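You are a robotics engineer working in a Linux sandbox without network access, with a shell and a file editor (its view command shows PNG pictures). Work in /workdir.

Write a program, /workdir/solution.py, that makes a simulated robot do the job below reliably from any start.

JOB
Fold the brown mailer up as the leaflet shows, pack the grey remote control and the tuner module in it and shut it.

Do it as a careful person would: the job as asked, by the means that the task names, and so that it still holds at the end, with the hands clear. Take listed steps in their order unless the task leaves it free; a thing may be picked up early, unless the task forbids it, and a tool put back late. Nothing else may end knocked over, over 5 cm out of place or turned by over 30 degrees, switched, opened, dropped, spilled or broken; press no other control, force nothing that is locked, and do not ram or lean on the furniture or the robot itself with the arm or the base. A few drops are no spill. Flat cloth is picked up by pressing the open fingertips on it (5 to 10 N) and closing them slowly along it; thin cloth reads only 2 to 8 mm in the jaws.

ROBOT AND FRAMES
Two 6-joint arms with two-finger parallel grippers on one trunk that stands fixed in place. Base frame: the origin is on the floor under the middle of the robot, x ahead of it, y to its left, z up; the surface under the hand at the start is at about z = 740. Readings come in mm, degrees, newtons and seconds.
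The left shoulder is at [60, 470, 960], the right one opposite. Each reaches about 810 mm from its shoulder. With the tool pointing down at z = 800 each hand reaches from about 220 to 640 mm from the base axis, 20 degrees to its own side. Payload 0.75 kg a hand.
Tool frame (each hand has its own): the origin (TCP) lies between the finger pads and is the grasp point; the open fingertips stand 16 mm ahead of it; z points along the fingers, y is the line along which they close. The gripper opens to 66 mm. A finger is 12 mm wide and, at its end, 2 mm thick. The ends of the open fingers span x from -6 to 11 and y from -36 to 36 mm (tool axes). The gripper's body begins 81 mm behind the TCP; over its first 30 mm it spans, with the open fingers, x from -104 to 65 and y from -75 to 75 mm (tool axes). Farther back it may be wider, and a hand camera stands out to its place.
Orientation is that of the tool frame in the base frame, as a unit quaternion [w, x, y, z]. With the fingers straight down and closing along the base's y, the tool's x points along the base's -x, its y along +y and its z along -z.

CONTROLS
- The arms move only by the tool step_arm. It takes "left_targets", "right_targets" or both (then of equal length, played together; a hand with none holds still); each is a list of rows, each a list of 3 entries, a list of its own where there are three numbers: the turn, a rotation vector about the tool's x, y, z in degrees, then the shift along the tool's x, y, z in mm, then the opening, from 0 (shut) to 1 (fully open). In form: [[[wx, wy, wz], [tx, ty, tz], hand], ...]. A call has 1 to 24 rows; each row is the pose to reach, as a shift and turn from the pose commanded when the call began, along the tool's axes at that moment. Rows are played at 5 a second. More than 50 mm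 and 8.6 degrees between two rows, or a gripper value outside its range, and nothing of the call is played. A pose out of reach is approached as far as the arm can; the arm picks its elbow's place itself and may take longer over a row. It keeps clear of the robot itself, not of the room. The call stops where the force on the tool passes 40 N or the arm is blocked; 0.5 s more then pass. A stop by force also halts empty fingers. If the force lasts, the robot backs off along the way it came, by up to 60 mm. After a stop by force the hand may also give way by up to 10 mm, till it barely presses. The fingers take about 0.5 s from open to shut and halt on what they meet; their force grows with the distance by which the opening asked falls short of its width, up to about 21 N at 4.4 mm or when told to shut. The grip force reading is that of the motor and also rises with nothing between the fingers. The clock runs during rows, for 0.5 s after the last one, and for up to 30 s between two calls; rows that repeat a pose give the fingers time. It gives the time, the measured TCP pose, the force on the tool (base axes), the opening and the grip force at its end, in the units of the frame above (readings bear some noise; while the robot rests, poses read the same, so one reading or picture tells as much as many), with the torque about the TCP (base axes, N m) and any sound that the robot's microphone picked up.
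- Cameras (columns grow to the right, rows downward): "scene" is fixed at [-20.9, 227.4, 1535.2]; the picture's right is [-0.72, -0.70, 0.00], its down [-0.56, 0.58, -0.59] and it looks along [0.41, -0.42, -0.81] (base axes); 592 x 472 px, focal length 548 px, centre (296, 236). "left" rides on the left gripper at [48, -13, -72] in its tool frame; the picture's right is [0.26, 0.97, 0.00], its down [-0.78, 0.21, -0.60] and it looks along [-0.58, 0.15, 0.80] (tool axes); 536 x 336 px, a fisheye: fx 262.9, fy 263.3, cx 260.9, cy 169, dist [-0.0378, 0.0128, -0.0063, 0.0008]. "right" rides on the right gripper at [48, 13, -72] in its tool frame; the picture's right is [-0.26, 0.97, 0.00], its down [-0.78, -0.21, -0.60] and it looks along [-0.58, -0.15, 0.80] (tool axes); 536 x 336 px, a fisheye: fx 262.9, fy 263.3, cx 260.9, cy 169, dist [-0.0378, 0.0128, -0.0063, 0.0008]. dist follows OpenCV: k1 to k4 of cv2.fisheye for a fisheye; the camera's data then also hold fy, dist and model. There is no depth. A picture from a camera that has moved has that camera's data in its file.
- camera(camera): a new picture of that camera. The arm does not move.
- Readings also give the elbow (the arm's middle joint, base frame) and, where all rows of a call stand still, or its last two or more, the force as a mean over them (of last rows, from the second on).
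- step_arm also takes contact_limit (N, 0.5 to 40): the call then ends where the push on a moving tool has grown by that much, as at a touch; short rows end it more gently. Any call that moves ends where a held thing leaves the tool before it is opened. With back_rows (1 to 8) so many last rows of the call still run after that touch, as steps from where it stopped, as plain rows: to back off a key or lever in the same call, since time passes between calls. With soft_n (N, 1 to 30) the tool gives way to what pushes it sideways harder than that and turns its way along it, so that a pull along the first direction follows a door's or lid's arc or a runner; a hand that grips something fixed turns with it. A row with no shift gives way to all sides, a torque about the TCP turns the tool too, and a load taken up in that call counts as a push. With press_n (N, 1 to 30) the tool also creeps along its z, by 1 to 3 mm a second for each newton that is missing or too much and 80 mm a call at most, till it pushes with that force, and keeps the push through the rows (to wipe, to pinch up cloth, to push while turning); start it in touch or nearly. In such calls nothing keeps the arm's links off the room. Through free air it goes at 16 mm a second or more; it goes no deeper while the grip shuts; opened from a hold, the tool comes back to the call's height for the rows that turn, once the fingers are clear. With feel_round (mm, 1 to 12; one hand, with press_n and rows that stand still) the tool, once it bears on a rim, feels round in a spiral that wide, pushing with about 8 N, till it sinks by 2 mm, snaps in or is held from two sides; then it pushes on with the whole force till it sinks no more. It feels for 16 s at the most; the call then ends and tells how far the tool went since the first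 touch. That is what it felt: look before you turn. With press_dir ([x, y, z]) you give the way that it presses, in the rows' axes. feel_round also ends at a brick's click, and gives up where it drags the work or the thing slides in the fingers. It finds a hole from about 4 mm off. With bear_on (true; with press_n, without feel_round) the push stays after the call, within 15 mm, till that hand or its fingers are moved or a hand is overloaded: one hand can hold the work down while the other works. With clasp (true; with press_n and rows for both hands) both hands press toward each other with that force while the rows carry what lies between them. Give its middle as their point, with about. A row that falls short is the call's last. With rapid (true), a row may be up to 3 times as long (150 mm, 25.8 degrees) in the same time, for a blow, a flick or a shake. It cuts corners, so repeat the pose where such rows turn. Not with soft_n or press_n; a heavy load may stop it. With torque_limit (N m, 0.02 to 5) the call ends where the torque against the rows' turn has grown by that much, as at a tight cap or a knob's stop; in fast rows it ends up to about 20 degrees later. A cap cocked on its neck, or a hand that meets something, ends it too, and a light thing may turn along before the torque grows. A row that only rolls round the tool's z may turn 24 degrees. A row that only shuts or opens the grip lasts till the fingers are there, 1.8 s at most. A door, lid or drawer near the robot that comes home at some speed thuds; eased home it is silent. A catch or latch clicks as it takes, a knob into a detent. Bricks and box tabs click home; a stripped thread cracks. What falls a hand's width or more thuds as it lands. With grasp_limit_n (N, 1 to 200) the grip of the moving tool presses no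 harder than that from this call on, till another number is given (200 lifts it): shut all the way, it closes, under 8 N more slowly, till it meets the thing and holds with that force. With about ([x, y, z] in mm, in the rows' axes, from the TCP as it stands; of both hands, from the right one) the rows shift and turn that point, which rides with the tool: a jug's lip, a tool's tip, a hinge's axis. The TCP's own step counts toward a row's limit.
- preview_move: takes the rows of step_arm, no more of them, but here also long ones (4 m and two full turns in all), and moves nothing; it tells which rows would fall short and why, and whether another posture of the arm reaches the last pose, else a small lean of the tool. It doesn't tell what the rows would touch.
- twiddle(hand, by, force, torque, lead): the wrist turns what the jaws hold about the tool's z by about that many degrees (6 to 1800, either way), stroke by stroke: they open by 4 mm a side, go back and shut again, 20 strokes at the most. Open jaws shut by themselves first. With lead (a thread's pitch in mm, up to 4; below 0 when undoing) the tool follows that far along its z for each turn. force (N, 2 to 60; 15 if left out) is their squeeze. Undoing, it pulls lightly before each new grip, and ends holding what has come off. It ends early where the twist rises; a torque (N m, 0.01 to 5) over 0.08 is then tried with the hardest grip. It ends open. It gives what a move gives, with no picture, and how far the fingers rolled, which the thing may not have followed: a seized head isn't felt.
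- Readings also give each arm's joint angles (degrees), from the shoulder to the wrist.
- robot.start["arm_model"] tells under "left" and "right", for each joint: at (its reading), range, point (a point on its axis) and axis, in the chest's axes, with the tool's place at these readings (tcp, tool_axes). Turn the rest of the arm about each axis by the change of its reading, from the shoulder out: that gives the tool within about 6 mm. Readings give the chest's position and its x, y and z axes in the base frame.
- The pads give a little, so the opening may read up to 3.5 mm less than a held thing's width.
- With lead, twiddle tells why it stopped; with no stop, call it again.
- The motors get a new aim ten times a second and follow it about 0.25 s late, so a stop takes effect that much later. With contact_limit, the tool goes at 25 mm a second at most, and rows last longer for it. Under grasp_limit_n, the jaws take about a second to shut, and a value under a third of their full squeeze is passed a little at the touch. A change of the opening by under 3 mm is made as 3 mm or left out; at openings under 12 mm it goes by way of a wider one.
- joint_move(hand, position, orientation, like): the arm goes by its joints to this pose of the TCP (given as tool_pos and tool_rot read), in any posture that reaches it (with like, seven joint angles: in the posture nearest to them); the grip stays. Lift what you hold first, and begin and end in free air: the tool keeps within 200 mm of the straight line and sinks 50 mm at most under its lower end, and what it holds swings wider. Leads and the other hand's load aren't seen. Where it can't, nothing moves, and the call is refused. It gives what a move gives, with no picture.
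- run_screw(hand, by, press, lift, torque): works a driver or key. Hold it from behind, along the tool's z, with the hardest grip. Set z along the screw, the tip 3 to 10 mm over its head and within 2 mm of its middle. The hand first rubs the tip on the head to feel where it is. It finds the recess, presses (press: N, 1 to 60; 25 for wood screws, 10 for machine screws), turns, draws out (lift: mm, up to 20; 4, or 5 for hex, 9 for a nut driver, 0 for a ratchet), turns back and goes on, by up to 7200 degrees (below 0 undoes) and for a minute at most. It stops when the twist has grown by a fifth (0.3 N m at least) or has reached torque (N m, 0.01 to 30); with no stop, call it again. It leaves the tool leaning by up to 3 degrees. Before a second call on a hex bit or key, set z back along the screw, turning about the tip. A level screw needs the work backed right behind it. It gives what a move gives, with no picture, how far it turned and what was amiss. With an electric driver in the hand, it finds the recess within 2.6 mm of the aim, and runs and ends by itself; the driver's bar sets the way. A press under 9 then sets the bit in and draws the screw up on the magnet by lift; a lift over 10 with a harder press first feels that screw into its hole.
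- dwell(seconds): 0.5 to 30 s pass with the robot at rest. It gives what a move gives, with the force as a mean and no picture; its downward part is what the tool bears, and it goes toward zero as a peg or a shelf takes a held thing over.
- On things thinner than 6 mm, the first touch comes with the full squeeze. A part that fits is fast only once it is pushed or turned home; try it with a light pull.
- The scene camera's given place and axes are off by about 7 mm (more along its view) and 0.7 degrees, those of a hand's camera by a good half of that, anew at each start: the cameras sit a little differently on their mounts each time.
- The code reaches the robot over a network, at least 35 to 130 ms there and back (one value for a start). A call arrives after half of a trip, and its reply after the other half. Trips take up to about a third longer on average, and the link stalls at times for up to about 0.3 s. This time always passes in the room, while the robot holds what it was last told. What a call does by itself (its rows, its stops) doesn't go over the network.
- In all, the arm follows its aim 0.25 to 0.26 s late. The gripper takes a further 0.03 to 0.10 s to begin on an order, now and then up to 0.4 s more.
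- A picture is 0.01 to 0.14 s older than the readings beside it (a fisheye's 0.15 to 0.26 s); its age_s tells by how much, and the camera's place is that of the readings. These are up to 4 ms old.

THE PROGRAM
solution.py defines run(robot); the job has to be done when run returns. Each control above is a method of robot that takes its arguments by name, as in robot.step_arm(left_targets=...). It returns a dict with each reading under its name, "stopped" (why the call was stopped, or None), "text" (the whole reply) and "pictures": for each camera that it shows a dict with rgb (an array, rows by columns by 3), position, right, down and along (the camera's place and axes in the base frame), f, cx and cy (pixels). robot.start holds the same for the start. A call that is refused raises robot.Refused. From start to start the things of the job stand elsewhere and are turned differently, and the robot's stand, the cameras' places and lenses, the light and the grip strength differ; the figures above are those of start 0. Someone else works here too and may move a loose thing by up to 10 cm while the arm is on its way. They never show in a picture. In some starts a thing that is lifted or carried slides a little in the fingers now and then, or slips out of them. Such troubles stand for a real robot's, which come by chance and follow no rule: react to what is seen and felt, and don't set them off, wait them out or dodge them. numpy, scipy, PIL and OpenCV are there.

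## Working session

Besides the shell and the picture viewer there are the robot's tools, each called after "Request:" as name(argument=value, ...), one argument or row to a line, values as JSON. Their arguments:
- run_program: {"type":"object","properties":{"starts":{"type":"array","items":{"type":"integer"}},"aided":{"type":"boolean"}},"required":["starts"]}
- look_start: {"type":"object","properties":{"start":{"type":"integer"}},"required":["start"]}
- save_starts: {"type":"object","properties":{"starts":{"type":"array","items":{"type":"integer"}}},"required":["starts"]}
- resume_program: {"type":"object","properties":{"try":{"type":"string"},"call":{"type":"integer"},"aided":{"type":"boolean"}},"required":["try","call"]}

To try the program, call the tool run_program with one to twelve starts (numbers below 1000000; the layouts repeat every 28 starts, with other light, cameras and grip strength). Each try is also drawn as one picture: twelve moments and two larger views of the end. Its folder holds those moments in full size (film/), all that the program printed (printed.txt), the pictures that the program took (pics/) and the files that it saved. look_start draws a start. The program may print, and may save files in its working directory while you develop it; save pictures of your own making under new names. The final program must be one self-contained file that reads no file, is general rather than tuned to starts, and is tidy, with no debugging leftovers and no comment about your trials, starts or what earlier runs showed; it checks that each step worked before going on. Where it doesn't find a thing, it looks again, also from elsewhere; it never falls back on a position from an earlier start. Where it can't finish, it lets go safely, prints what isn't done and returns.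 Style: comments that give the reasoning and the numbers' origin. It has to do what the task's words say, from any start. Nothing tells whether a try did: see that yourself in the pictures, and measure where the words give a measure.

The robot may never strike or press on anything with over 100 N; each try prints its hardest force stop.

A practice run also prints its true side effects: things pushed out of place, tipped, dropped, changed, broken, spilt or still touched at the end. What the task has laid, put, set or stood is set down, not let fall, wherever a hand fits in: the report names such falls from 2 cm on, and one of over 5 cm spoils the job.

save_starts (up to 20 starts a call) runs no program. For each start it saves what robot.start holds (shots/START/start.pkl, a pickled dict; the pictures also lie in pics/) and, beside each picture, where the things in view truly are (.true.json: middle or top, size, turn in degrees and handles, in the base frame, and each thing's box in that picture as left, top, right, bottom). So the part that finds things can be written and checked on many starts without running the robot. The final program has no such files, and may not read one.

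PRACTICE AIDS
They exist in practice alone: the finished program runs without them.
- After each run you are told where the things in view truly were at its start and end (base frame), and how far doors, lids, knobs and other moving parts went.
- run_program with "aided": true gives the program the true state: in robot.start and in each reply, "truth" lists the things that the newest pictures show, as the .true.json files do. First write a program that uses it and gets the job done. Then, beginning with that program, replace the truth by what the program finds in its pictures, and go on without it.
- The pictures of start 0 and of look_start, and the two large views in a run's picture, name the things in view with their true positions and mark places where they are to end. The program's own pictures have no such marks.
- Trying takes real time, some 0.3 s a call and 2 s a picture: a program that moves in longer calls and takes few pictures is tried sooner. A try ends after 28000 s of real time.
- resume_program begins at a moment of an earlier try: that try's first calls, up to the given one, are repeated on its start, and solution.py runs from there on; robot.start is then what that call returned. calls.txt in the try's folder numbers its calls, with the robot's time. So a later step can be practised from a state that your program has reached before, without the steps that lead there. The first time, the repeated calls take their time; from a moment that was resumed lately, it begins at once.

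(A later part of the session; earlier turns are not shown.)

```bash
cd /workdir && cat src/a_head.py src/b_model.py src/d_arms.py
```

```text
"""Fold the brown mailer, pack the remote control and the tuner module, and shut the lid.

Units are mm, degrees and newtons. Poses are 4x4 matrices.

The mailer's own frame has its origin on the table under the middle of the floor panel, X toward
the lid, Y to the left and z up. Moves are written once, for the left hand on the left side, and
mirrored for the right hand.

The arms' readings are degrees off, so both are first calibrated on pictures of the flat blank.
From then on a model of the mailer is fitted to the hands' pictures before and after each fold.
"""
import re
from collections import namedtuple
from contextlib import suppress

import cv2
import numpy as np
from scipy.ndimage import map_coordinates
from scipy.optimize import least_squares
from scipy.spatial.transform import Rotation

inv, norm = np.linalg.inv, np.linalg.norm
X_AXIS, Y_AXIS, Z_AXIS = np.eye(3)
TABLE = 740.0


class Trouble(Exception):
    """A move was stopped or cannot be made, or a step did not work."""


class Slipped(Trouble):
    """What the hand carried has left it."""


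# ------------------------------------------------------------------------------------ geometry

def vec(*values):
    return np.array(values, float)


def cos_sin(angle):
    return np.cos(np.radians(angle)), np.sin(np.radians(angle))


def rot(axis, angle):
    """Turn about an axis (Rodrigues' formula)."""
    x, y, z = np.asarray(axis, float) / norm(axis)
    c, s = cos_sin(angle)
    K = vec((0, -z, y), (z, 0, -x), (-y, x, 0))
    return np.eye(3) + s * K + (1 - c) * K @ K


def from_rotvec(w):
    return Rotation.from_rotvec(w, degrees=True).as_matrix()


def to_rotvec(R):
    return Rotation.from_matrix(R).as_rotvec(degrees=True)


def pose(p=(0, 0, 0), R=np.eye(3)):
    T = np.eye(4)
    T[:3, :3], T[:3, 3] = R, p
    return T


def from_six(v):
    """Pose from a shift and a rotation vector."""
    return pose(v[:3], from_rotvec(v[3:]))


def to_six(T):
    return np.r_[T[:3, 3], to_rotvec(T[:3, :3])]


def on_table(x, y, yaw):
    return pose((x, y, TABLE), rot(Z_AXIS, yaw))


def planar(v):
    """Shift in x and y, and turn about z."""
    return pose((v[0], v[1], 0), rot(Z_AXIS, v[2]))


def yaw_of(T):
    return np.degrees(np.arctan2(T[1, 0], T[0, 0]))


def apply(T, points):
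    return np.asarray(points, float) @ T[:3, :3].T + T[:3, 3]


def turn_about(point, axis, angle):
    R = rot(axis, angle)
    return pose(vec(*point) - R @ vec(*point), R)


def blend(T0, T1, share):
    return T0 @ from_six(share * to_six(inv(T0) @ T1))


def gap(T0, T1):
    """Distance and angle between two poses."""
    d = to_six(inv(T0) @ T1)
    return norm(d[:3]), norm(d[3:])


def aim(heading, pitch, roll=0.0):
    """Tool axes for fingers that point along a heading and by pitch below level.

    With roll 0 the jaws are level and the hand's camera is underneath.
    """
    return rot(Z_AXIS, heading) @ rot(Y_AXIS, 90 + pitch) @ rot(Z_AXIS, roll)


def dense(corners, step):
    """Points round a polygon, at most step apart."""
    corners = np.asarray(corners, float)
    return np.concatenate([np.linspace(a, b, int(norm(b - a) / step) + 1, endpoint=False)
                           for a, b in zip(corners, np.roll(corners, -1, 0))])


# ---------------------------------------------------------------------------- mailer and goods

CARD = 2.8                      # thickness of the corrugated card
HALF = CARD / 2
# Creases of the flat blank, as measured on it, in the mailer's frame.
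WALL_X, LID_X, TUCK_X, END_X = 56.4, 117.6, 227.2, 282.0
EAR_Y, SIDE_Y, TOP_Y, WING_Y = 90.0, 93.3, 154.4, 82.4


def blank_panels():
    """name: (parent, a point on its crease, the crease's axis, outline); parents come first."""
    def both_sides(half):
        return half + [(x, -y) for x, y in reversed(half)]

    def both_ends(half):
        return half + [(-x, y) for x, y in reversed(half)]

    front = [(-107.5, .1), (-108.8, 5), (-112.5, 8.7), (-117.5, 10), (-117.5, EAR_Y), (-WALL_X, EAR_Y)]
    tuck = [(TUCK_X, 78.5), (260, 78.5), (268.4, 76.8), (275.6, 72), (280.3, 65), (END_X, 56.5)]
    ear = [(60.5, EAR_Y), (60.5, 140), (63, 143), (99.5, 143), (113.3, 118.5), (115.3, EAR_Y)]
    inner = [(54, 161.2), (51, 221), (40, 221), (38, 224), (21, 224), (19, 221)]
    wing = [(120.7, WING_Y), (122.3, 92), (127.5, 103.5), (136.5, 114), (149.5, 125), (166, 135),
            (202.5, 135), (220.5, WING_Y)]
    panels = {
        'floor': (None, None, None, both_sides([(-WALL_X, SIDE_Y), (WALL_X, SIDE_Y)])),
        'front': ('floor', (-WALL_X, 0, 0), Y_AXIS, both_sides(front)),
        'back': ('floor', (WALL_X, 0, 0), -Y_AXIS, both_sides([(WALL_X, EAR_Y), (LID_X, EAR_Y)])),
        'lid': ('back', (LID_X, 0, 0), -Y_AXIS, both_sides([(LID_X, WING_Y), (TUCK_X, WING_Y)])),
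        'tuck': ('lid', (TUCK_X, 0, 0), -Y_AXIS, both_sides(tuck))}
    for side, sign in (('left', 1), ('right', -1)):
        for name, parent, crease, outline in (
                ('front ear', 'front', EAR_Y, [(-x, y) for x, y in ear]),
                ('back ear', 'back', EAR_Y, ear),
                ('outer', 'floor', SIDE_Y, both_ends([(58, SIDE_Y), (58, TOP_Y)])),
                ('top', f'{side} outer', TOP_Y, both_ends([(54, TOP_Y), (54, 161.2)])),
                ('inner', f'{side} top', 161.2, both_ends(inner)),
                ('wing', 'lid', WING_Y, wing)):
            panels[f'{side} {name}'] = (parent, (0, sign * crease, 0), sign * X_AXIS,
                                        [(x, sign * y) for x, y in outline])
    return panels


PANELS = blank_panels()
RIMS = {name: dense(panel[3], 4) for name, panel in PANELS.items()}
# Width, length and height; the tuner's plug, 12 mm long, is left out.
GOODS = {'tuner module': (40, 68, 17), 'remote control': (42, 132, 17)}


def panel_frames(angles):
    """Where each panel's middle plane goes, in the mailer's frame, at these crease angles."""
    frames = {'floor': pose((0, 0, HALF))}
    for name, (parent, point, axis, _) in PANELS.items():
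        if parent:
            frames[name] = frames[parent] @ turn_about(point, axis, angles.get(name, 0.0))
    return frames


def mailer_faces(B, angles):
    """Both faces of every panel, as polygons in the room, for a mailer at pose B."""
    frames = panel_frames(angles)
    return [apply(B @ frames[name], np.c_[rim, np.full(len(rim), z)])
            for name, rim in RIMS.items() for z in (-HALF, HALF)]


def block_faces(T, size):
    """Faces of a block that stands at pose T with its width along x."""
    w, l, h = size[0] / 2, size[1] / 2, size[2]
    ring = [(w, l), (-w, l), (-w, -l), (w, -l)]
    faces = [[(*c, z) for c in ring] for z in (0, h)]
    faces += [[(*a, 0), (*b, 0), (*b, h), (*a, h)] for a, b in zip(ring, ring[1:] + ring[:1])]
    return [apply(T, dense(face, 3)) for face in faces]




# ---------------------------------------------------------------------------------------- arms

# The links after each of the six moving joints, from the robot's arm model, and the joints' ranges
# (the wrist is kept on one side of straight, so that it never has to flip).
LINKS = vec((0, 0, 0), (59.4, 0, 299.9), (0, 0, 300), (0, 0, 0), (0, 0, 0), (0, 0, 199.8))
JOINT_MIN, JOINT_MAX = vec(-175, -104, 2, -175, 6, -175), vec(175, 70, 178, 175, 126, 175)
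# Identified for these arms: degrees by which friction makes a joint trail its command, degrees by
# which it hangs under it for each N m of the arm's weight, and N m per degree with which it pulls.
JOINT_LAG = vec(.2, .6, .42, .2, .23, .2)
JOINT_SAG = vec(0, .13, .145, .6, .35, 0)
JOINT_STIFFNESS = vec(.75, 4.7, 4, .19, .7, .19)
# Likely sizes of the errors in the readings: joint zeros, the shoulder's place and tilt, the
# camera's place and tilt on the hand, and each joint's sag in degrees per N m.
ERROR_SIZES = vec(.7, .7, .7, 3, 3, 3, 8, 8, 8, .6, .6, .6, 3, 3, 6, .4, .4, .4, .01, .1, .15, .6, .4, .01)
OPEN = 66.0
TIP = vec(2, 0, 16.5)           # where the shut fingertips meet, in the tool's axes
# Corners of a finger from its tip to its foot; y is counted outward from its pad.
FINGER = vec(*[(x, y, z) for xs, ys, z in (((-3, 8), (0, 2), 16.5), ((-17, 19), (4, 20), -20),
                                           ((-25, 26), (6, 25), -42), ((-25, 26), (12, 42), -68))
               for x in xs for y in ys])

# What a hand is to do: its true pose, its opening (0 to 1) and the force that it is to exert.
Row = namedtuple('Row', 'pose grip force', defaults=(np.zeros(3),))
# A row as the motors get it: the joint angles, their lead over friction, and the pose to command.
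Order = namedtuple('Order', 'row joints lead command')


def joint_margin(q):
    return -180.0 if q is None else float(min((q - JOINT_MIN).min(), (JOINT_MAX - q).min()))


class Arm:
    """One arm: its kinematics, the errors of its readings, and its last order."""

    def __init__(self, name, sign, reply):
        self.name, self.sign = name, sign
        self.mirror = np.diag((1.0, sign, 1.0))
        self.shoulder = vec(60, 470 * sign, 960)
        self.axes = [-sign * Z_AXIS, Y_AXIS, Y_AXIS, -sign * Z_AXIS, Y_AXIS, -sign * Z_AXIS]
        camera_axes = vec((.256 * sign, -.775, -.577), (.967, .206 * sign, .153 * sign), (0, -.597, .802))
        self.mount = pose((48, -12.8 * sign, -71.7), Rotation.from_matrix(camera_axes).as_matrix())
        self.errors = np.zeros(len(ERROR_SIZES))
        self.load = None        # the name of the good in the hand
        self.read(reply)
        self.stand(self.width / OPEN)

    def read(self, reply):
        self.joints = np.delete(reply[f'{self.name}_joint angles'], 2)      # the third is fixed
        turn = Rotation.from_quat(np.roll(reply[f'{self.name}_tool_rot'], -1))
        self.reading = pose(reply[f'{self.name}_tool_pos'], turn.as_matrix())
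        self.width = reply[f'{self.name}_grip_width']

    def stand(self, grip):
        """At the start and after a stop, the robot's command is only roughly known: it is near the reading."""
        self.order = Order(Row(self.tool(), min(grip, 1.0)), self.joints, np.zeros(6), self.reading)
        self.command_known = False

    @property
    def row(self):
        return self.order.row

    def chain(self, q):
        """The tool's pose at these joint angles, and a point on and the way of each joint's axis."""
        p, R, points, axes = self.shoulder, np.eye(3), [], []
        for angle, axis, link in zip(q, self.axes, LINKS):
            points.append(p)
            axes.append(R @ axis)
            R = R @ rot(axis, angle)
            p = p + R @ link
        return pose(p, R), np.array(points), np.array(axes)

    def solve(self, T):
        """Joint angles for a pose as it would read, or None if it is too far away."""
        wrist = T[:3, 3] - T[:3, :3] @ LINKS[5] - self.shoulder
        upper, fore, offset = norm(LINKS[1]), norm(LINKS[2]), np.arctan2(LINKS[1][0], LINKS[1][2])
        c = (wrist @ wrist - upper ** 2 - fore ** 2) / (2 * upper * fore)
        if abs(c) > 1:
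            return None
        bend = np.arccos(c)
        lift = np.arctan2(norm(wrist[:2]), wrist[2]) - np.arctan2(fore * np.sin(bend), upper + fore * c)
        swing = np.arctan2(wrist[1], wrist[0])
        M = (rot(Z_AXIS, np.degrees(swing)) @ rot(Y_AXIS, np.degrees(lift + bend))).T @ T[:3, :3]
        return np.degrees([-self.sign * swing, lift - offset, bend + offset,
                           -self.sign * np.arctan2(M[1, 2], M[0, 2]), np.arccos(M[2, 2].clip(-1, 1)),
                           -self.sign * np.arctan2(M[2, 1], -M[2, 0])])

    def weights(self, q):
        """N m that the upper arm, forearm and hand (0.8, 0.75 and 0.9 kg) put on each joint."""
        T, points, axes = self.chain(q)
        masses = ((1, .8, (points[1] + points[2]) / 2), (2, .75, .55 * points[2] + .45 * points[3]),
                  (4, .9, points[3] + 90 * T[:3, 2]))
        return sum(kg * 9.81e-3 * np.cross(middle - points, axes)[:, 2] * (np.arange(6) <= last)
                   for last, kg, middle in masses)

    def true_pose(self, q, errors, weights):
        """Where the tool is when the joints read q."""
        shoulder = pose(self.shoulder) @ from_six(errors[6:12]) @ pose(-self.shoulder)
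        return shoulder @ self.chain(q + errors[:6] + weights * errors[18:])[0]

    def pose_at(self, q):
        return self.true_pose(q, self.errors, self.weights(q))

    def tool(self):
        """Where the tool is now. The pose reading is finer than the joint readings."""
        q = self.solve(self.reading)
        return self.pose_at(self.joints if q is None else q)

    def joints_for(self, T):
        """Joint readings at which the tool truly has pose T, or None."""
        guess = T
        for _ in range(3):
            q = self.solve(guess)
            if q is None:
                return None
            guess = guess @ inv(self.pose_at(q)) @ T
        return self.solve(guess)

    def margin(self, T):
        """Degrees left to the nearest joint limit at pose T; negative if it is out of reach."""
        return joint_margin(self.joints_for(T))

    def next_order(self, last, row):
        """The order that brings the tool from the last one to a row.

        The joints are springs, so the command has to lie beyond the wanted pose: by their friction
        in the way they last moved, and by as much as they give under the wanted force and the weight.
        """
        q = self.joints_for(row.pose)
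        if joint_margin(q) < 1 or abs(q - last.joints).max() > 100:
            raise Trouble(f'the {self.name} hand cannot reach {row.pose[:3, 3].round()}')
        lead = np.clip(last.lead + 4 * (q - last.joints), -JOINT_LAG, JOINT_LAG)
        T, points, axes = self.chain(q)
        give = np.cross(axes, apply(T, TIP) - points) @ row.force / 1000 / JOINT_STIFFNESS
        return Order(row, q, lead, self.chain(q + lead + give - JOINT_SAG * self.weights(q))[0])

    def line(self, rows, mm=30, deg=6):
        """Rows in straight lines through the given ones, at most mm and deg apart."""
        path, start = [], self.row.pose
        for row in rows:
            distance, angle = gap(start, row.pose)
            n = int(max(distance / mm, angle / deg)) + 1
            path += [row._replace(pose=blend(start, row.pose, k / n)) for k in range(1, n + 1)]
            start = row.pose
        return path

    def swing(self, row):
        """Rows to a far pose with all joints turning evenly, which keeps them within their ranges."""
        start, end = self.order.joints, self.joints_for(row.pose)
        if joint_margin(end) < 1:
            raise Trouble(f'the {self.name} hand cannot reach {row.pose[:3, 3].round()}')
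        shares = np.linspace(0, 1, int(abs(end - start).max() / 3) + 2)
        poses = [self.pose_at(start + s * (end - start)) for s in shares]
        steps = np.cumsum([0] + [max(gap(a, b) / vec(30, 6)) + 1e-6 for a, b in zip(poses, poses[1:])])
        shares = np.interp(np.linspace(0, steps[-1], int(steps[-1]) + 2)[1:], steps, shares)
        return [row._replace(pose=self.pose_at(start + s * (end - start))) for s in shares]


class Rig:
    """Moves both arms and takes pictures."""

    def __init__(self, robot):
        self.robot = robot
        self.arms = self.left, self.right = Arm('left', 1, robot.start), Arm('right', -1, robot.start)
        self.movers, self.clicks = [], 0

    def other(self, arm):
        return self.right if arm is self.left else self.left

    @staticmethod
    def orders_for(paths):
        """Orders for paths played together, with rows put in between where a step is too long."""
        orders = {arm: [arm.order] for arm in paths}
        for i in range(max(map(len, paths.values()))):
            moves = {arm: (orders[arm][-1], arm.next_order(orders[arm][-1], path[min(i, len(path) - 1)]))
                     for arm, path in paths.items()}
            # The robot takes up to 50 mm and 8.6 degrees a row.
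            n = 1 + int(max(max(*gap(a.command, b.command) / vec(42, 7.8), abs(b.joints - a.joints).max() / 14)
                            for a, b in moves.values()))
            for arm, (a, b) in moves.items():
                for share in np.arange(1, n) / n:
                    row = Row(blend(a.row.pose, b.row.pose, share), b.row.grip,
                              a.row.force + share * (b.row.force - a.row.force))
                    orders[arm].append(arm.next_order(orders[arm][-1], row))
                orders[arm].append(arm.next_order(orders[arm][-1], b.row) if n > 1 else b)
        return {arm: path[1:] for arm, path in orders.items()}

    def play(self, paths, **options):
        """Play rows for one hand or both. Nothing moves unless all of them are within reach."""
        orders, stops = self.orders_for(paths), 0
        self.movers = list(paths)
        while all(orders.values()):
            targets = {}
            for arm, path in orders.items():
                steps = [to_six(inv(arm.order.command) @ order.command).tolist() for order in path[:24]]
                targets[f'{arm.name}_targets'] = [[s[3:], s[:3], float(o.row.grip)] for s, o in zip(steps, path)]
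            reply = self.robot.step_arm(**targets, **options)
            self.clicks += str(reply.get('heard')).count('click')
            for arm in self.arms:
                arm.read(reply)
            if reply['stopped']:
                stops += 1
                orders = self.after_stop(reply['stopped'], orders, stops)
                continue
            for arm, path in orders.items():
                arm.order, orders[arm] = path[:24][-1], path[24:]
            if any('out of reach' in key for key in reply):
                for arm in orders:
                    arm.stand(arm.row.grip)
                raise Trouble('the robot would not go all the way')

    def after_stop(self, why, orders, stops):
        """Orders for the rest of a move that was cut short, if it is safe to go on.

        That is so when card has slid out of the jaws, or when the other hand, which only holds the
        mailer down, felt a jolt. Any stop ends that hand's push, so the push is taken up again.
        """
        row, hand = re.search(r'row (\d+)', why), re.search(r'\((left|right) hand', why)
        done = int(row[1]) if row else 1
        holders = [arm for arm in self.arms if arm not in orders]
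        harmless = stops < 4 and ('left the tool' in why or hand and hand[1] in [arm.name for arm in holders])
        slipped = 'left the tool' in why and any(arm.load for arm in orders)
        orders = {arm: path[min(done, len(path)) - 1:] for arm, path in orders.items()}
        wanted = {**{arm: arm.order for arm in holders}, **{arm: path[0] for arm, path in orders.items()}}
        for arm, order in wanted.items():
            arm.stand(order.row.grip)
        for arm in wanted if harmless and not slipped else holders:
            self.pin_command(arm, wanted[arm])
        if slipped or not harmless:
            raise (Slipped if slipped else Trouble)(why)
        return self.orders_for({arm: [order.row for order in path] for arm, path in orders.items()})

    def pin_command(self, arm, order):
        """step_arm only takes steps from a command that it does not tell; joint_move sets it outright."""
        if arm.command_known:
            return
        turn = np.roll(Rotation.from_matrix(order.command[:3, :3]).as_quat(), 1)
        try:
            reply = self.robot.joint_move(hand=arm.name, position=order.command[:3, 3].tolist(),
                                          orientation=turn.tolist(), like=np.insert(arm.joints, 2, 0).tolist())
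        except self.robot.Refused:
            return      # the next far move tries again
        for each in self.arms:
            each.read(reply)
            if reply['stopped']:
                each.stand(each.row.grip)
        if not reply['stopped']:
            arm.order, arm.command_known = order, True

    def trace(self, arm, rows, **options):
        self.play({arm: list(rows)}, **options)

    def go(self, arm, *rows, mm=30, deg=6, wait=0, **options):
        """Straight lines through rows, then wait so many rows for the arm or the fingers."""
        self.trace(arm, arm.line(rows, mm, deg) + [rows[-1]] * wait, **options)

    def travel(self, arm, row, wait=0):
        """A far move through free air."""
        self.trace(arm, arm.swing(row) + [row] * wait)
        self.pin_command(arm, arm.order)

    def grip(self, arm, opening, **options):
        """Move only the fingers; three rows give them their half second."""
        self.trace(arm, [arm.row._replace(grip=opening)] * 3, **options)

    def press(self, arm, *forces):
        """Push down with these forces, one a row."""
        self.trace(arm, [arm.row._replace(force=-force * Z_AXIS) for force in forces])

    def rise(self, arm, height, **options):
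        self.go(arm, Row(pose(height * Z_AXIS) @ arm.row.pose, arm.row.grip), **options)

    def back_out(self, arm):
        """Let go and get clear from wherever a move ended: back along the tapered fingers, then up."""
        grip = min((arm.width + 16) / OPEN, 1.0)
        self.trace(arm, [Row(arm.tool(), grip)] * 3, grasp_limit_n=200)
        for way in (-arm.row.pose[:3, 2], Z_AXIS):
            rows = []
            for distance in range(12, 85, 12):
                T = pose(distance * way) @ arm.row.pose
                if T[2, 3] > TABLE + 250 or arm.margin(T) < 3:
                    break
                rows.append(Row(T, grip))
            if rows:
                self.trace(arm, rows)

    def park(self, *arms):
        """Open hands, pointing down, high up and 330 mm to their own side."""
        self.play({arm: arm.swing(Row(pose((330, 330 * arm.sign, 1000), aim(-20 * arm.sign, 90)), 1.0))
                   for arm in arms})
        for arm in arms:
            self.pin_command(arm, arm.order)

    def look(self, arm=None):
        """A view from a hand's camera, or from the scene camera."""
        name = arm.name if arm else 'scene'
        picture = self.robot.camera(camera=name)['pictures'][name]
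        if not arm:
            return View(picture, stated_pose(picture))
        arm.reading = stated_pose(picture) @ inv(arm.mount)
        mount = arm.mount @ from_six(arm.errors[12:18])
        fingers = [apply(inv(mount), (FINGER + (0, arm.width / 2, 0)) * (1, side, 1)) for side in (1, -1)]
        return View(picture, arm.tool() @ mount, fingers)
```

```bash
cd /workdir && cat src/e_bench.py src/f_setup.py
```

```text
# --------------------------------------------------------------------- keeping track of the mailer

# Hand poses for pictures: the fingertips' x, y and z from the mailer, heading, pitch and roll.
# Two show the whole mailer. Calibration takes poses like those of the work, because the errors
# of the readings change with the posture.
ABOVE, ASIDE = (-70, 60, 200, -15, 88, 0), (-40, 150, 190, -60, 80, 0)
FIRST_SIGHTS = ((0, 90, 200, -20, 90, 0), (20, 70, 140, -40, 75, 70), (0, 150, 130, -90, 60, 0),
                (60, 120, 120, -100, 65, -70))
CLOSE_SIGHTS = (ABOVE, (-60, 100, 100, -20, 70, 30), (0, 20, 100, -60, 60, 90), (0, 150, 100, -90, 60, 0),
                (60, 120, 100, -110, 60, -70), (60, 80, 110, -70, 85, -80), (0, 20, 100, -60, 60, -90), ASIDE)

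# A picture of the flat blank: the joint readings, the camera's pose from the blank, how well that
# is known, and the number of the place where the blank lay.
Sighting = namedtuple('Sighting', 'arm joints weights camera sureness place')


class Bench(Rig):
    """The robot, and what it knows of the mailer: its pose B and its crease angles."""

    def __init__(self, robot):
        super().__init__(robot)
        self.B, self.angles = None, dict.fromkeys(list(PANELS)[1:], 0.0)
        self.doubts = {}        # crease: the angles to try for it in the next survey
        self.settled = set()    # creases whose angle is surer than a picture could make it
        self.sightings, self.places = [], []
        self.goods = {}         # name: pose, while it lies on the table
        self.mat = self.area = self.room = self.left_edge = self.home = None        # see map_table

    def at(self, arm, point, R, grip=0.0, finger=0, force=(0, 0, 0)):
        """The row that puts the fingertips at a point; all in the mailer's frame, mirrored for the right hand.

        With finger 1 or -1 it is the tip of the finger on that side of the tool's y.
        """
        R = arm.mirror @ R @ arm.mirror
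        tip = TIP + finger * arm.sign * grip * OPEN / 2 * Y_AXIS
        return Row(self.B @ pose(arm.mirror @ point - R @ tip, R), grip, self.B[:3, :3] @ arm.mirror @ force)

    def tip(self, arm):
        """Where the fingertips are, in the terms of at()."""
        return arm.mirror @ apply(inv(self.B) @ arm.tool(), TIP)

    def find_blank(self):
        """Roughly; the scene camera is asked first, as it is less far off than the hands."""
        for height in (0, 90):
            self.play({arm: arm.swing(Row(pose((330, (330 - height) * arm.sign, 1000 + height),
                                               aim(-20 * arm.sign, 90)), 1.0)) for arm in self.arms})
            for arm in (None, *self.arms):
                score, self.B = find_blank(self.look(arm))
                if score > .55:
                    return
        raise Trouble('the flat mailer was not found')

    def calibrate(self, sights):
        """Learn the errors of both arms' readings from pictures of the flat blank.

        The left hand looks first and last, so if someone moves the blank meanwhile, the pictures
        disagree. Then they are dropped and taken again.
        """
        for _ in range(3):
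            before = len(self.sightings), [arm.errors for arm in self.arms]
            self.places.append(self.B)
            if all(self.sight_blank(arm, some) for arm, some in
                   ((self.left, sights), (self.right, sights), (self.left, sights[:1]))):
                return
            del self.sightings[before[0]:], self.places[-1]
            self.left.errors, self.right.errors = before[1]
            self.find_blank()
        raise Trouble('the arms could not be calibrated on the blank')

    def sight_blank(self, arm, sights):
        """Take pictures from these poses; tells whether most were good and agree with all before."""
        good, misfit = 0, 0.0
        for x, y, z, heading, pitch, roll in sights:
            R = arm.mirror @ aim(heading, pitch, roll) @ arm.mirror
            poses = [pose(self.B[:3, 3] + arm.mirror @ (x, y + nearer, z) - R @ TIP, R) for nearer in (0, 40, 80, 120)]
            self.travel(arm, Row(max(poses, key=lambda T: min(arm.margin(T), 10)), 1.0), wait=1)
            camera, fit = fit_camera(self.look(arm), self.B, sum(s.arm is arm for s in self.sightings) < 3)
            if fit.count > 60 and fit.share > .6:
                # Beside the picture's own error there is play in the joints: 0.4 mm and 0.12 degrees.
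                spread = inv(fit.information) + np.diag(np.repeat((.4, .12), 3) ** 2)
                q = arm.solve(arm.reading)
                self.sightings.append(Sighting(arm, q, arm.weights(q), inv(self.B) @ camera,
                                               np.linalg.cholesky(inv(spread)).T, len(self.places) - 1))
                good, misfit = good + 1, self.fit_errors()
        self.park(arm)
        return good > len(sights) / 2 and misfit < 6

    def fit_errors(self):
        """Fit the errors and the blank's places to all sightings; returns the worst one's misfit."""
        n = len(ERROR_SIZES)

        def unpack(x):
            return ({self.left: x[:n], self.right: x[n:2 * n]},
                    [B @ planar(d) for B, d in zip(self.places, x[2 * n:].reshape(-1, 3))])

        def misfits(x):
            errors, places = unpack(x * sizes)
            parts = [x]
            for s in self.sightings:
                own = errors[s.arm]
                camera = s.arm.true_pose(s.joints, own, s.weights) @ s.arm.mount @ from_six(own[12:18])
                parts.append(s.sureness @ to_six(inv(places[s.place] @ s.camera) @ camera))
            return np.concatenate(parts)

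        sizes = np.r_[ERROR_SIZES, ERROR_SIZES, (40, 40, 6) * len(self.places)]
        start = np.r_[self.left.errors, self.right.errors, (0, 0, 0) * len(self.places)] / sizes
        result = least_squares(misfits, start, loss='soft_l1', f_scale=2, max_nfev=8)
        errors, self.places = unpack(result.x * sizes)
        self.B = self.places[-1]
        for arm in self.arms:
            arm.errors = errors[arm]
            arm.order = arm.order._replace(row=arm.row._replace(pose=arm.pose_at(arm.order.joints)))
        return norm(result.fun[len(sizes):].reshape(-1, 6), axis=1).max() / np.sqrt(6)

    def expect(self, name, angle, most=100):
        """A crease is being worked: it should come to rest at this angle, but may be anywhere up to most."""
        self.angles[name], self.doubts[name] = angle, np.linspace(0, most, 13)
        self.settled.discard(name)

    def settle(self, names, angle):
        for name in names:
            self.angles[name] = angle
            self.doubts.pop(name, None)
            self.settled.add(name)

    def survey(self, arm, sights=(ABOVE, ASIDE)):
        """Measure the mailer's pose and creases anew, from the first of these poses that shows it well."""
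        for x, y, z, *angles in sights:
            self.travel(arm, self.at(arm, (x, y, z), aim(*angles), 1.0), wait=1)
            view = self.look(arm)
            if self.measure(view, self.B) or self.measure(view, scan_place(view, self.B, self.angles)):
                return view
        raise Trouble('the mailer does not look as it should')

    def measure(self, view, B):
        """Fit the mailer to a view, and keep the result if most of the silhouette agrees."""
        # A crease that has not been worked springs back flat; a worked one may rest some degrees off.
        loose = {name: 5 if abs(angle) > 5 else 1 for name, angle in self.angles.items() if name not in self.settled}
        angles = self.angles
        for _ in range(2):
            for name, choices in self.doubts.items():
                angles = {**angles, name: scan_crease(view, B, angles, name, choices)}
                loose[name] = 8
            B, angles, fit = fit_mailer(view, B, angles, loose)
        if fit.count < 60 or fit.share < .5:
            return False
        self.B, self.angles = B, {name: 0.0 if loose.get(name) == 1 else angle for name, angle in angles.items()}
        self.doubts = {}
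        return True

    def is_near(self, goal, mm, deg):
        distance, angle = gap(self.B, goal)
        return distance < mm and angle < deg


# ------------------------------------------------------------------------- the table and the goods

# Where the mailer is worked on. Nearer, the hands meet the robot's deck; farther or to a side,
# they do not reach across it.
WORK_X, WORK_Y = 376, -10


def scan_table(bench, shift=0):
    """Views from three places of either hand, so that together they see past the fingers."""
    views = []
    for x, y in ((380, 440), (270, 190), (330, 330)):
        bench.play({arm: arm.swing(Row(pose((x + shift, (y - shift) * arm.sign, 1000), aim(-10 * arm.sign, 90)), 1.0))
                    for arm in bench.arms})
        views += [bench.look(arm) for arm in bench.arms]
    return views


def map_table(bench, views):
    """Note how far the green mat is free: up to the leaflet's foot, and to a neighbour's place on the left."""
    blank = Plan.cover(mailer_faces(bench.B, {})[::2], 12)
    bench.mat = Plan.filled((Plan.mean(views, lambda view: view.green, 0) > .5) | blank, 40)
    bench.left_edge = Plan.Y[(bench.mat & (abs(Plan.X - 450) < 150)).mean(1) > .2].max()
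    ahead = ~bench.mat & (Plan.X > 500)
    bench.room = np.median([Plan.X[0, row].min(initial=800) for row in ahead[abs(Plan.Y[:, 0]) < 90]])
    bench.area = bench.mat | (Plan.X > 260) & (Plan.X < bench.room - 15) & (Plan.Y < bench.left_edge + 45)
    bench.home = on_table(min(WORK_X, bench.room - END_X - 8), WORK_Y, 0)


def locate_goods(bench, names, views=None):
    """Find goods on the table, roughly."""
    for shift in (0, 45, -30):
        views = views or scan_table(bench, shift)
        allowed = bench.area & ~Plan.cover(mailer_faces(bench.B, bench.angles)[:1])
        # The remote comes first: the tuner's shape would fit on it too, but not the other way round.
        for name in sorted(names):
            score, T = find_block(views, GOODS[name], allowed)
            if score < .6:
                break
            bench.goods[name] = T
            allowed &= ~Plan.cover(block_faces(T, GOODS[name]), 20)
        else:
            return
        views = None
    raise Trouble(f'the {name} was not found')


def over_block(T, turn, height, back=0.0, grip=1.0):
    """The row for fingers pointing down across a block at T, their tips at a height over its foot."""
    R = aim(turn, 90)
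    return Row(T @ pose(height * Z_AXIS + back * R[:, 0] - TIP[2] * R[:, 2], R), grip)


def best_turn(arm, *places):
    """Which way round the hand takes a block: the one that leaves the joints most room."""
    return max((90, -90), key=lambda turn: min(arm.margin(over_block(T, turn, height, back).pose) for T in places
                                               for height, back in ((6, 0), (100, 60))))


def present_turn(arm, T):
    """The way round that is nearest to how the hand stands now."""
    return min((90, -90), key=lambda turn: gap(over_block(T, turn, 0).pose, arm.row.pose)[1])


def hand_for(bench, name):
    return bench.left if bench.goods[name][1, 3] > bench.B[1, 3] else bench.right


def holds(arm):
    return arm.load and arm.width > GOODS[arm.load][0] - 8 and not arm.row.grip


def pick(bench, name):
    """Take a good by its sides; returns the arm."""
    size = GOODS[name]
    for _ in range(4):
        T, arm = bench.goods[name], hand_for(bench, name)
        turn = best_turn(arm, T)
        # From the first pose the fingers hide nothing of it; the second shows it is still there.
        bench.travel(arm, over_block(T, turn, 100, 60), wait=1)
        view = bench.look(arm)
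        _, T = find_block([view], size, np.hypot(Plan.X - T[0, 3], Plan.Y - T[1, 3]) < 40)
        T, fit = fit_block(view, T if T[:3, 0] @ bench.goods[name][:3, 0] > 0 else T @ planar((0, 0, 180)), size)
        if fit.share > .5:
            bench.go(arm, over_block(T, turn, 45), wait=1)
            T, fit = fit_block(bench.look(arm), T, size)
        if fit.share > .5:
            bench.go(arm, over_block(T, turn, 22), over_block(T, turn, 6), mm=8, wait=1)
            bench.grip(arm, 0.0, grasp_limit_n=200)
            if abs(arm.width - size[0]) < 5:
                bench.goods[name], arm.load = T, name
                return arm
            bench.grip(arm, 1.0)
        bench.rise(arm, 90)
        locate_goods(bench, bench.goods)
    raise Trouble(f'the {name} could not be picked up')


def carry(bench, arm, rows):
    """Play rows with a good in the hand, and make sure that it is still there."""
    bench.trace(arm, rows)
    if not holds(arm):
        raise Slipped(f'the {arm.load} slipped')


def set_down(bench, arm, T):
    """Lower the good in the hand onto the table at T, from just above."""
    turn = present_turn(arm, T)
    carry(bench, arm, arm.line([over_block(T, turn, height, grip=0.0) for height in (36, 12)], mm=15))
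    bench.go(arm, over_block(T, turn, 5, grip=0.0), mm=3, wait=1)
    bench.goods[arm.load], arm.load = T, None
    bench.grip(arm, 1.0)
    bench.rise(arm, 90)


def put_back(bench, arm):
    """Return the good in the hand to where it was taken from, passing over the mailer's walls."""
    T = bench.goods[arm.load]
    height = max(TABLE + 135 - arm.row.pose[2, 3], 0)
    carry(bench, arm, arm.line([Row(pose(height * Z_AXIS) @ arm.row.pose, 0.0)], mm=15))
    carry(bench, arm, arm.swing(over_block(T, best_turn(arm, T), 120, grip=0.0)))
    set_down(bench, arm, T)


def move_good(bench, name, spot):
    """Carry a good to a free spot, 3 cm over the table so that it has not far to fall."""
    arm = pick(bench, name)
    T = bench.goods[name]
    turn = present_turn(arm, T)
    goal = max((on_table(*spot, yaw_of(T) + d) for d in range(-75, 76, 15)),
               key=lambda G: min(arm.margin(over_block(G, turn, 6).pose), 20) - abs(G[0, 1]) * 5)
    carry(bench, arm, arm.line([over_block(T, turn, 36, grip=0.0)], mm=15))
    set_down(bench, arm, goal)


# --------------------------------------------------------------------------------- making room

def slide_path(B, goal, room):
    """Poses of the blank on its way, 5 mm or less apart; the lid's end stays short of room."""
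    rim = np.concatenate(mailer_faces(np.eye(4), {}))
    start, end = (vec(*T[:2, 3], yaw_of(T)) for T in (B, goal))
    path = []
    for x, y, yaw in np.linspace(start, end, int(norm((end - start) * (1, 1, 2)) / 5) + 2):
        path.append(on_table(min(x, room - 4 - (rim @ rot(Z_AXIS, yaw)[0]).max()), y, yaw))
    return path


def needed_room(path):
    """Cells of the plan that the blank passes over or that the fingers need beside it."""
    sides = apply(path[-1], [(x, y, 0) for x, y in ((-130, 180), (-70, 275), (45, 275), (125, 180),
                                                    (125, -180), (45, -275), (-70, -275), (-130, -180))])
    swept = [face for B in path[::2] + path[-1:] for face in mailer_faces(B, {})[::2]]
    return Plan.cover(swept, 15) | Plan.cover([sides])


def free_spot(bench, name, needed):
    """The nearest place for a good on its own side: clear of the work, of the mat's edges, and easy to reach."""
    T, length = bench.goods[name], GOODS[name][1]
    others = Plan.cover([block_faces(P, GOODS[other])[0] for other, P in bench.goods.items() if other != name], 30)
    free = bench.area & (Plan.Y < bench.left_edge) & ~needed & ~others
    space = cv2.distanceTransform(free.astype(np.uint8), cv2.DIST_L2, 5) * Plan.CELL
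    reach = np.hypot(Plan.X - 60, Plan.Y - 470 * np.sign(T[1, 3] - bench.B[1, 3]))
    merit = (np.minimum(space, length / 2 + 22) - .05 * np.hypot(Plan.X - T[0, 3], Plan.Y - T[1, 3])
             - np.maximum(reach - 570, 0) - np.maximum(310 - Plan.X, 0))
    spot = np.unravel_index(merit.argmax(), merit.shape)
    return Plan.X[spot], Plan.Y[spot]


def clear_table(bench):
    """Move the goods out of the blank's way and of the place for the work."""
    views = scan_table(bench)
    map_table(bench, views)
    for _ in range(5):
        locate_goods(bench, GOODS, views)
        needed = needed_room(slide_path(bench.B, bench.home, bench.room))
        in_way = [name for name, T in bench.goods.items() if (Plan.cover(block_faces(T, GOODS[name])) & needed).any()]
        if not in_way:
            return
        for name in in_way:
            move_good(bench, name, free_spot(bench, name, needed))
        views = None
    raise Trouble('no room could be made for the mailer')


def slide_blank(bench, goal, room=np.inf):
    """Draw the blank to a goal with a fingertip on either side wall."""
    for _ in range(5):
        if bench.is_near(goal, 7, 2.5):
            return
        path = [bench.B] + slide_path(bench.B, goal, room)[1:]

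        def touch(arm, B, height, force=np.zeros(3)):
            R = aim(-90 * arm.sign, 62)
            return Row(pose(apply(B, (20, 128 * arm.sign, CARD + sole(R, 0) + height)) - R @ TIP, R), 0.0, force)

        def pull(arm, last, B):
            # The card rubs on the mat with 0.4 of the fingers' 5 N.
            way = (touch(arm, B, 0).pose - touch(arm, last, 0).pose)[:3, 3]
            return touch(arm, B, 0, 2 * way / (norm(way) + .5) - 5 * Z_AXIS)

        bench.play({arm: arm.swing(touch(arm, path[0], 80)) for arm in bench.arms})
        bench.play({arm: arm.line([touch(arm, path[0], 8)], mm=15) for arm in bench.arms})
        bench.play({arm: [touch(arm, path[0], 0, -f * Z_AXIS) for f in (0, 2, 4, 5)]
                    + [pull(arm, a, b) for a, b in zip(path, path[1:])] for arm in bench.arms})
        bench.play({arm: [touch(arm, path[-1], 0, -f * Z_AXIS) for f in (5, 5, 2, 0)]
                    + arm.line([touch(arm, path[-1], 90)]) for arm in bench.arms})
        bench.B = path[-1]
        bench.park(bench.left)
        bench.survey(bench.right)
    raise Trouble('the mailer could not be drawn into place')


def bring_blank(bench):
    clear_table(bench)
    slide_blank(bench, bench.home, bench.room)
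    bench.park(*bench.arms)


def set_up(bench):
    bench.park(*bench.arms)
    bench.find_blank()
    bench.calibrate(FIRST_SIGHTS)


def make_room(bench):
    bring_blank(bench)
    bench.calibrate(CLOSE_SIGHTS)
```

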